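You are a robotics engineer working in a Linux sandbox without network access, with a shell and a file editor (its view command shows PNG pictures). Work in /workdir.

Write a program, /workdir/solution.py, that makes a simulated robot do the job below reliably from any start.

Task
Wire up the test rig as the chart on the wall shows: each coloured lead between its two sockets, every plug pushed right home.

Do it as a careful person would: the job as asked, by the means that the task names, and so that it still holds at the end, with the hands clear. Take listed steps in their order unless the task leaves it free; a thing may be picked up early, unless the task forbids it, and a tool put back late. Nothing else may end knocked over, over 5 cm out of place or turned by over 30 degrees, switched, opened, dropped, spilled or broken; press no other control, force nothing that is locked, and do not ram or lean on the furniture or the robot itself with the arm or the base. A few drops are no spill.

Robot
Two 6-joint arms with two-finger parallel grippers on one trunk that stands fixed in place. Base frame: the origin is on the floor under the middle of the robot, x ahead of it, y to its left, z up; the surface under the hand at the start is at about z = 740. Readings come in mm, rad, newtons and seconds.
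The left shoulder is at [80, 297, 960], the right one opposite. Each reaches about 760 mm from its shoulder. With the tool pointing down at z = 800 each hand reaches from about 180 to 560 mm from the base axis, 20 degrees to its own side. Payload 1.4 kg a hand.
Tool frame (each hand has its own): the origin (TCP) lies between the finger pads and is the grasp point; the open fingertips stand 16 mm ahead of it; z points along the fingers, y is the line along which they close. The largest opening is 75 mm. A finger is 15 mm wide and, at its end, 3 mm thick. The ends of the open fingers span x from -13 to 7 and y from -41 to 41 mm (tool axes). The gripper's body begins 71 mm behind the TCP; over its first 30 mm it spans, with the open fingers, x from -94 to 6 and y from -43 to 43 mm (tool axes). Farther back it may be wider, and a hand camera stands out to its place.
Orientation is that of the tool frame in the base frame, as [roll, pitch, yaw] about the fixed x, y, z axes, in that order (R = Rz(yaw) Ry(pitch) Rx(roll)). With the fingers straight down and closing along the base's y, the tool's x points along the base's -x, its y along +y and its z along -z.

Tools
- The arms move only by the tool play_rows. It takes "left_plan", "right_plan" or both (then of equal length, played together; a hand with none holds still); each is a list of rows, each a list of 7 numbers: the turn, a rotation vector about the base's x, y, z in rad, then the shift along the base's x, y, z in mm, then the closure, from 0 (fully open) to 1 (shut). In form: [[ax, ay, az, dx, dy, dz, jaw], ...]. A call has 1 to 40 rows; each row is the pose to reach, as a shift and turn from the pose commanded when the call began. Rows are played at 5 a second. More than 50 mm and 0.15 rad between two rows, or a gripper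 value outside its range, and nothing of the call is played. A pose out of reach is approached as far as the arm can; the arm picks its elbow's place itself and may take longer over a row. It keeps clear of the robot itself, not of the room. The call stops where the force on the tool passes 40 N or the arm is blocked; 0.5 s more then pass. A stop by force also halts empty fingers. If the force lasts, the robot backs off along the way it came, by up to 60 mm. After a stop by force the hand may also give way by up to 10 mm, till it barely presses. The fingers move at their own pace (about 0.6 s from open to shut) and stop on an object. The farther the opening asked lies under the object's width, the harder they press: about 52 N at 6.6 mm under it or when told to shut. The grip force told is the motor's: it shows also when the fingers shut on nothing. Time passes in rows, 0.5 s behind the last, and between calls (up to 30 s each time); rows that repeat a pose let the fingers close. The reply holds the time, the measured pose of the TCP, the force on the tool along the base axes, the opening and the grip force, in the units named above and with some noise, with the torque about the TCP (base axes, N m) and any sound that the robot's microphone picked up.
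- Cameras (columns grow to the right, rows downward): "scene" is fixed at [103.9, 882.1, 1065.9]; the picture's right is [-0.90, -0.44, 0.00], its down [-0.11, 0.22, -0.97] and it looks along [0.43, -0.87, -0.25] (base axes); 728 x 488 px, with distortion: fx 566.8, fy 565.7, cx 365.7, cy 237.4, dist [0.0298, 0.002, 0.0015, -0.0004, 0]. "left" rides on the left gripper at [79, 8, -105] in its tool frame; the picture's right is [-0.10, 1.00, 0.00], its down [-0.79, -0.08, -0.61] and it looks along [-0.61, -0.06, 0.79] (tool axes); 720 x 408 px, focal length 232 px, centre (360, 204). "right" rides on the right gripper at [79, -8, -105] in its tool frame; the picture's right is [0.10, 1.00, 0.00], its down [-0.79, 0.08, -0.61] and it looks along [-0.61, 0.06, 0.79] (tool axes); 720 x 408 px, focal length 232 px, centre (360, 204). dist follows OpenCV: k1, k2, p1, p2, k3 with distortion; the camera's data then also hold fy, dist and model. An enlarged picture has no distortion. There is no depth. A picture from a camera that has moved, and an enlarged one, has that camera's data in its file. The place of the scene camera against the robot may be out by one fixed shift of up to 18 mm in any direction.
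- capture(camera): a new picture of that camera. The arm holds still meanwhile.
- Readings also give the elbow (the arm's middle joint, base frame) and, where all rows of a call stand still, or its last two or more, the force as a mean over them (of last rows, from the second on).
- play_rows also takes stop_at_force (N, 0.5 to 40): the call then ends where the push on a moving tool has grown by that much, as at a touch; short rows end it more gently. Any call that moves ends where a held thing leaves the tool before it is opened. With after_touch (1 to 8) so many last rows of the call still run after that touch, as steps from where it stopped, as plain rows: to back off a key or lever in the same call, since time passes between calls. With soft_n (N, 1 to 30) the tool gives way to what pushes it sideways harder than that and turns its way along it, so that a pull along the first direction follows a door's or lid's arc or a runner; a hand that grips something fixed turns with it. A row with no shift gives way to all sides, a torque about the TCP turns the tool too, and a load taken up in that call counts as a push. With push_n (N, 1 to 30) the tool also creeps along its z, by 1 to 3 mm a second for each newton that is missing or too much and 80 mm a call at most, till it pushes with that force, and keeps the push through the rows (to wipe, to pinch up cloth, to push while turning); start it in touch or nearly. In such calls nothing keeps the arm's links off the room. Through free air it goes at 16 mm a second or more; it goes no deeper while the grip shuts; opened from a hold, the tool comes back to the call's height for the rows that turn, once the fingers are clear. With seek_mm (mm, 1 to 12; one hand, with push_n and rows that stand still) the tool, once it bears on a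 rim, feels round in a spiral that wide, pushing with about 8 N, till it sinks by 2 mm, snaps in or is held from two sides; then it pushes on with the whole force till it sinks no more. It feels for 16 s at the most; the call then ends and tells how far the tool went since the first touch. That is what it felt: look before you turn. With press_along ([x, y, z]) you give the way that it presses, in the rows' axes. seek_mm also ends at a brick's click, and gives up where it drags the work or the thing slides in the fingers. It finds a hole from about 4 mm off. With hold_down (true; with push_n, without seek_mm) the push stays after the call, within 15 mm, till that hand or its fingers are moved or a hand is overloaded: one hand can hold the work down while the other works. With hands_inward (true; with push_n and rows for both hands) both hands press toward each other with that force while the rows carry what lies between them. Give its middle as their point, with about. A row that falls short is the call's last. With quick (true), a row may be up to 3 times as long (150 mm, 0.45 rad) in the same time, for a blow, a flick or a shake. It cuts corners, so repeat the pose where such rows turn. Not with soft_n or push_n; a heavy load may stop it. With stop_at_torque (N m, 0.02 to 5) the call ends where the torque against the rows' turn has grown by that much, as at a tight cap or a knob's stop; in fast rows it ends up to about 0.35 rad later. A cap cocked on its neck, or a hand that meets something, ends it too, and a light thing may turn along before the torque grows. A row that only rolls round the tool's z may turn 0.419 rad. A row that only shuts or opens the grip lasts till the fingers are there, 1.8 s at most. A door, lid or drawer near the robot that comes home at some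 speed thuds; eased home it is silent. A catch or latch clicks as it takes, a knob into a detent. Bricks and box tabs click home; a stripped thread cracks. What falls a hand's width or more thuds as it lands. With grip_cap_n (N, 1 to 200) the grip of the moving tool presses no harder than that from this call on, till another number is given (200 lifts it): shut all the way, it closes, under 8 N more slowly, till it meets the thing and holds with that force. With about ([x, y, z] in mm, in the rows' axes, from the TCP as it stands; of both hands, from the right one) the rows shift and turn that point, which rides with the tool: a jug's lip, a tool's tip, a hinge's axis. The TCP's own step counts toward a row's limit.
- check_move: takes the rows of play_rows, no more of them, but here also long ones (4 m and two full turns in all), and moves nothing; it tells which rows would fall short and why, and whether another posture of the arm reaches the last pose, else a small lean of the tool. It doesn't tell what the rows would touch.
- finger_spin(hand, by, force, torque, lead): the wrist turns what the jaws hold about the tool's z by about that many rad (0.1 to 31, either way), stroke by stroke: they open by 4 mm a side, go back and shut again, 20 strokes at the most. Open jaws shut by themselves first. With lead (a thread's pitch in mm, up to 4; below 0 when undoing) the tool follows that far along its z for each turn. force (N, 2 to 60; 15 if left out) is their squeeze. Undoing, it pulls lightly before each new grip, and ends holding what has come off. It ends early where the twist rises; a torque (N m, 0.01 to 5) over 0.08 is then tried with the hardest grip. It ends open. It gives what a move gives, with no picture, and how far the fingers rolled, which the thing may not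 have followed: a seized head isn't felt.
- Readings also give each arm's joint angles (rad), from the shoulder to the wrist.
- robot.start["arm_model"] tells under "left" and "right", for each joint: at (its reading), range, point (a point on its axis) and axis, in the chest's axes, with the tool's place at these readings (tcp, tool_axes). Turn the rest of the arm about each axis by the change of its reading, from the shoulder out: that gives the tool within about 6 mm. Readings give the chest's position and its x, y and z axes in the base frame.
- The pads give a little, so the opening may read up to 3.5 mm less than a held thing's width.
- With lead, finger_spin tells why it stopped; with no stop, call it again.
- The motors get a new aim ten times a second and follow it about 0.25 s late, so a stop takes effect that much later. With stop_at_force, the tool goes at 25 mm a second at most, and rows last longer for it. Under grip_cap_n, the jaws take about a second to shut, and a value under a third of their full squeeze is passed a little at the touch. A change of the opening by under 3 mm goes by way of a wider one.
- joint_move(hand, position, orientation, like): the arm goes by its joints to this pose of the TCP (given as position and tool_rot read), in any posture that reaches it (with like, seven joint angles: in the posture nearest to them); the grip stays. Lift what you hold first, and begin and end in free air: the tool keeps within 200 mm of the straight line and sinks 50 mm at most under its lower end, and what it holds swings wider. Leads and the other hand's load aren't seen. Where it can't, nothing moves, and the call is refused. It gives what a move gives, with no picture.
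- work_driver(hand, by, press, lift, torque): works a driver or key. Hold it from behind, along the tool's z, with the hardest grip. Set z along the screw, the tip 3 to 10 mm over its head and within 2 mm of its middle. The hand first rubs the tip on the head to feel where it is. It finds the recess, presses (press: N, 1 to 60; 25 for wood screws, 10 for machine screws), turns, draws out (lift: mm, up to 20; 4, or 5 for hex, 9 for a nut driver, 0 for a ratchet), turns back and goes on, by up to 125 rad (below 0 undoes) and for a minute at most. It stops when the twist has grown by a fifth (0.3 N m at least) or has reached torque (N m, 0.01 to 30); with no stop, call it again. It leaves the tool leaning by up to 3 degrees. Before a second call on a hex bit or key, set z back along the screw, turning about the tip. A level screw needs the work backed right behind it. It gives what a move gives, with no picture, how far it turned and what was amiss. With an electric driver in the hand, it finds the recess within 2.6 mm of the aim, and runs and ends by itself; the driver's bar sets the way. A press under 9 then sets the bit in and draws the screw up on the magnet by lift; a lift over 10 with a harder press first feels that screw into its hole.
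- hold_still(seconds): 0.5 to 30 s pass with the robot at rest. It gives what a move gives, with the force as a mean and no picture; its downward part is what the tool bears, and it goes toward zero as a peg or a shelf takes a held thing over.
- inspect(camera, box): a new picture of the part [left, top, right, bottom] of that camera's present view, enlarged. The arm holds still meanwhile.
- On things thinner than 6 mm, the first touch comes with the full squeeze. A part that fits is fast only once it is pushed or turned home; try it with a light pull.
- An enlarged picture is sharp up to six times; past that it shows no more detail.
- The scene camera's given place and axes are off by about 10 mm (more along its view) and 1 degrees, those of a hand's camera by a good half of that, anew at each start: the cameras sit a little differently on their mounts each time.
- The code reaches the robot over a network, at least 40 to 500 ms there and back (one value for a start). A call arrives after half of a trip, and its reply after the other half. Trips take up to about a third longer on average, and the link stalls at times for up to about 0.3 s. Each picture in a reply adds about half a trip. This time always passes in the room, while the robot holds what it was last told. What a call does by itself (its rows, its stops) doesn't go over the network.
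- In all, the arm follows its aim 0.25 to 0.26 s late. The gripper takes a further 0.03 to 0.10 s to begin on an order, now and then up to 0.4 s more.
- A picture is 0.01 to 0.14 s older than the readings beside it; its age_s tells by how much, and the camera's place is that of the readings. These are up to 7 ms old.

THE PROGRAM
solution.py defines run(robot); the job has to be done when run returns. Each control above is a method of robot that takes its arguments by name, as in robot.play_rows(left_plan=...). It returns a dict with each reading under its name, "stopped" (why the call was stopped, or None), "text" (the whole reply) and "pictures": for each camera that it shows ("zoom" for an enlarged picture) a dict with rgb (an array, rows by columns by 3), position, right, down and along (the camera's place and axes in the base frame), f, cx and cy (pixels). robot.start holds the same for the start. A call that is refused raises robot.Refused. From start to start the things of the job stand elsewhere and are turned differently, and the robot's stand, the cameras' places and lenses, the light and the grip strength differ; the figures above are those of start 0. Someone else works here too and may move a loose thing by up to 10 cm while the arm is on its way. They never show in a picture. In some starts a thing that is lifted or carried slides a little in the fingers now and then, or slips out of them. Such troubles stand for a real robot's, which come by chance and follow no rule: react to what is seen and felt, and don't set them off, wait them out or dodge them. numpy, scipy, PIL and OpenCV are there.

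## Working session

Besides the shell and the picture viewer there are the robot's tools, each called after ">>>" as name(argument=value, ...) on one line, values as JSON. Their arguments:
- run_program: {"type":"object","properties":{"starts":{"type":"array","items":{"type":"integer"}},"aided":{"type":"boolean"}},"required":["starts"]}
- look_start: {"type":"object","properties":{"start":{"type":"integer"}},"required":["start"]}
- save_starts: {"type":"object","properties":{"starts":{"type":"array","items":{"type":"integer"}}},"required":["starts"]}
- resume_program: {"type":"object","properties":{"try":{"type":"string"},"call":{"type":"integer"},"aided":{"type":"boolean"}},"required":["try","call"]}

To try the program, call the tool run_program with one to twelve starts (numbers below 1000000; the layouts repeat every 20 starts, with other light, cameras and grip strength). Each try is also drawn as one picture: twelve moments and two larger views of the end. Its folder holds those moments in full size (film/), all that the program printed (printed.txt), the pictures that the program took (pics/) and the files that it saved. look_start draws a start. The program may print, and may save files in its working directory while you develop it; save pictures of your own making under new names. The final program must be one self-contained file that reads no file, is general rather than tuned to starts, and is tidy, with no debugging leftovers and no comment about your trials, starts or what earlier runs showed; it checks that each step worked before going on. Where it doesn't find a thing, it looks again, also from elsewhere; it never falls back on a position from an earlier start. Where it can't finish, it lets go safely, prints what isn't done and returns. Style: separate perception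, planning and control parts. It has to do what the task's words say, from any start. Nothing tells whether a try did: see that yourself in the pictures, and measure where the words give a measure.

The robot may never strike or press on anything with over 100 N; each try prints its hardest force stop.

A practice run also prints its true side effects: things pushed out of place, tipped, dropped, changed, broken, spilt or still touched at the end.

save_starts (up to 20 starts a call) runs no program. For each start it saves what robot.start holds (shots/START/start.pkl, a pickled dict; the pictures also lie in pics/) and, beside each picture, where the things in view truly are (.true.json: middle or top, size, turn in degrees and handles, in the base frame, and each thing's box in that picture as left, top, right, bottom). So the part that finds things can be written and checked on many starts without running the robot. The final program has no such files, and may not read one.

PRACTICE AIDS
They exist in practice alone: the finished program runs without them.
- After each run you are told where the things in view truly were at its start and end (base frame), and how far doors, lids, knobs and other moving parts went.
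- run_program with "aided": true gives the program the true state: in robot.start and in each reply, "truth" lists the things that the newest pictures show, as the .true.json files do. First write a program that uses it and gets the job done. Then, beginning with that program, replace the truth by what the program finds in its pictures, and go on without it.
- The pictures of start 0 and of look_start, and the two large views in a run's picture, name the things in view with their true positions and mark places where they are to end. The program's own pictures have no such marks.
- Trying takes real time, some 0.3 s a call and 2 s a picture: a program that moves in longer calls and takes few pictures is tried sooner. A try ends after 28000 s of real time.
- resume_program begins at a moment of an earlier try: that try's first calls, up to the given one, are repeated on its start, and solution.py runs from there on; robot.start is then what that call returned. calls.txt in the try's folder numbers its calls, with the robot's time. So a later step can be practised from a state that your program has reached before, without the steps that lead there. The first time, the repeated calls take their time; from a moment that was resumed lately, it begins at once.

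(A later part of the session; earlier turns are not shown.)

View /workdir/v/m.png

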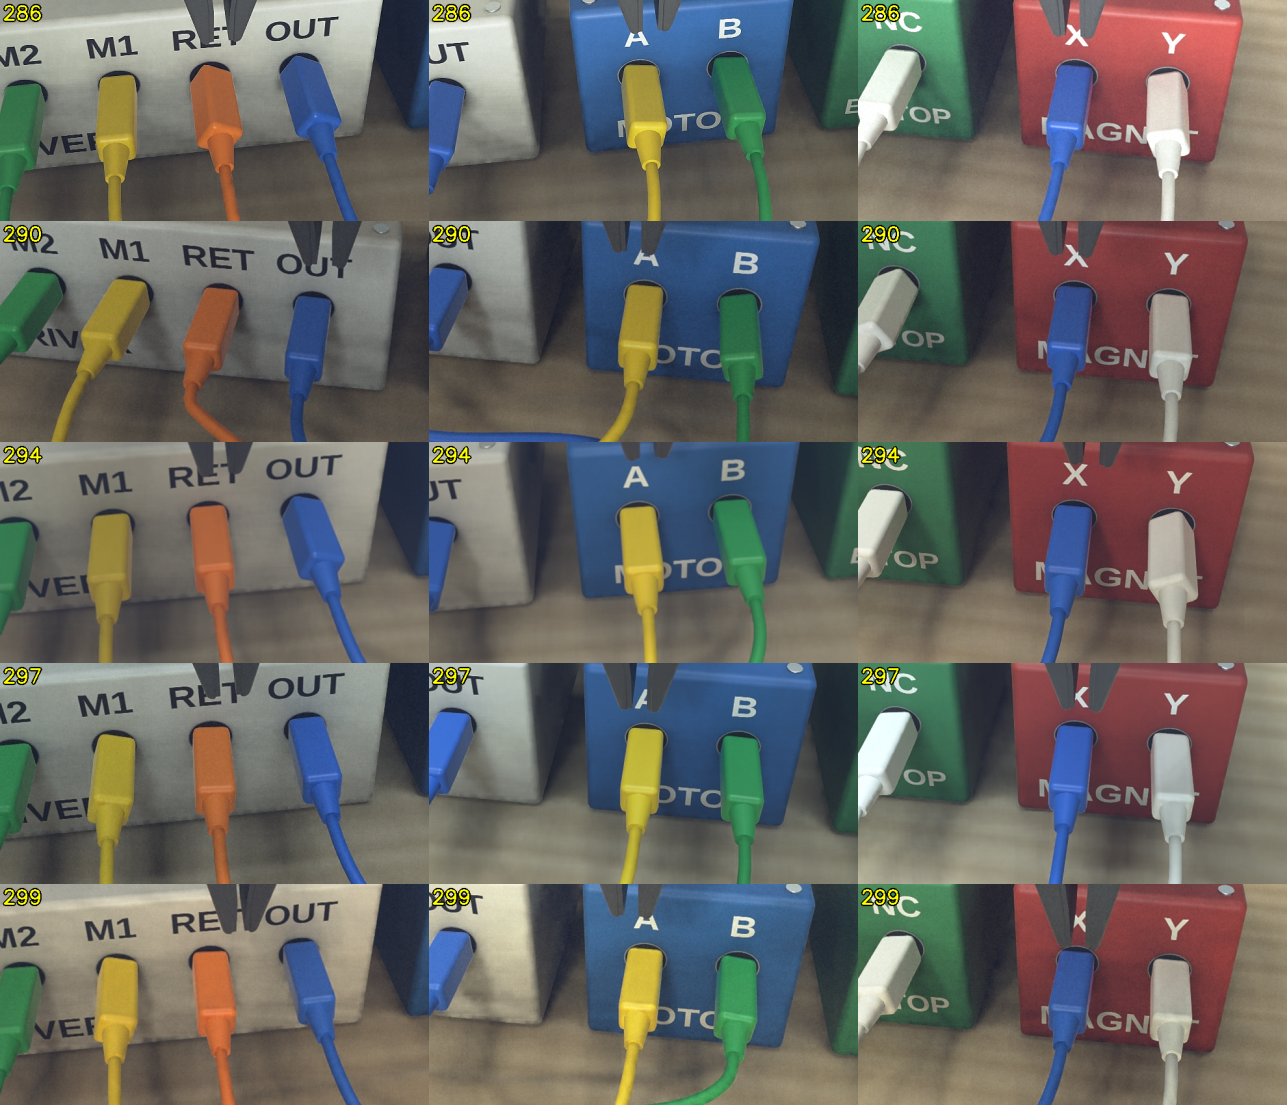

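View /workdir/runs/035_start290/film.png

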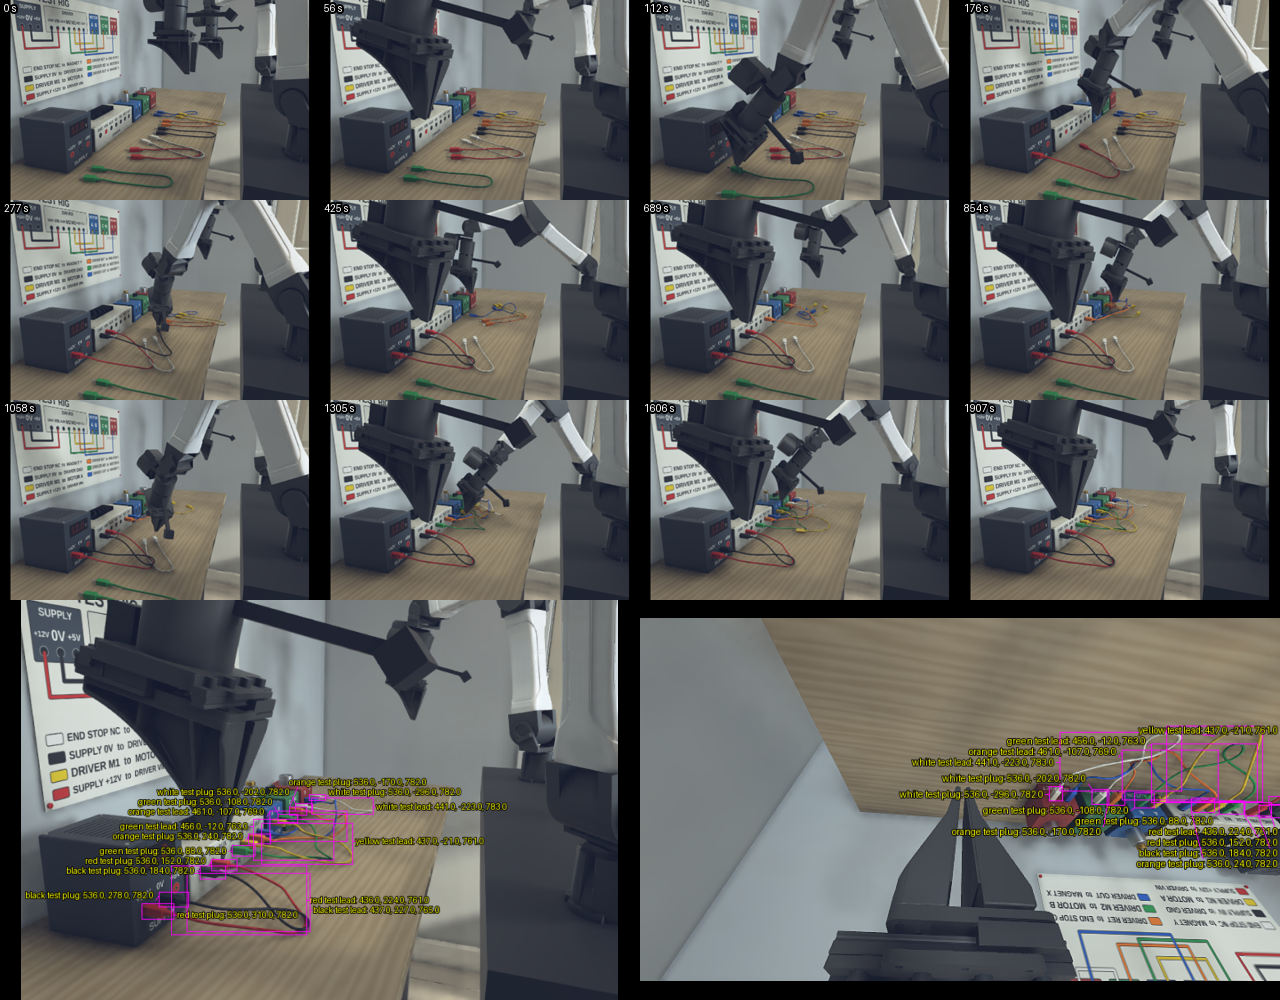

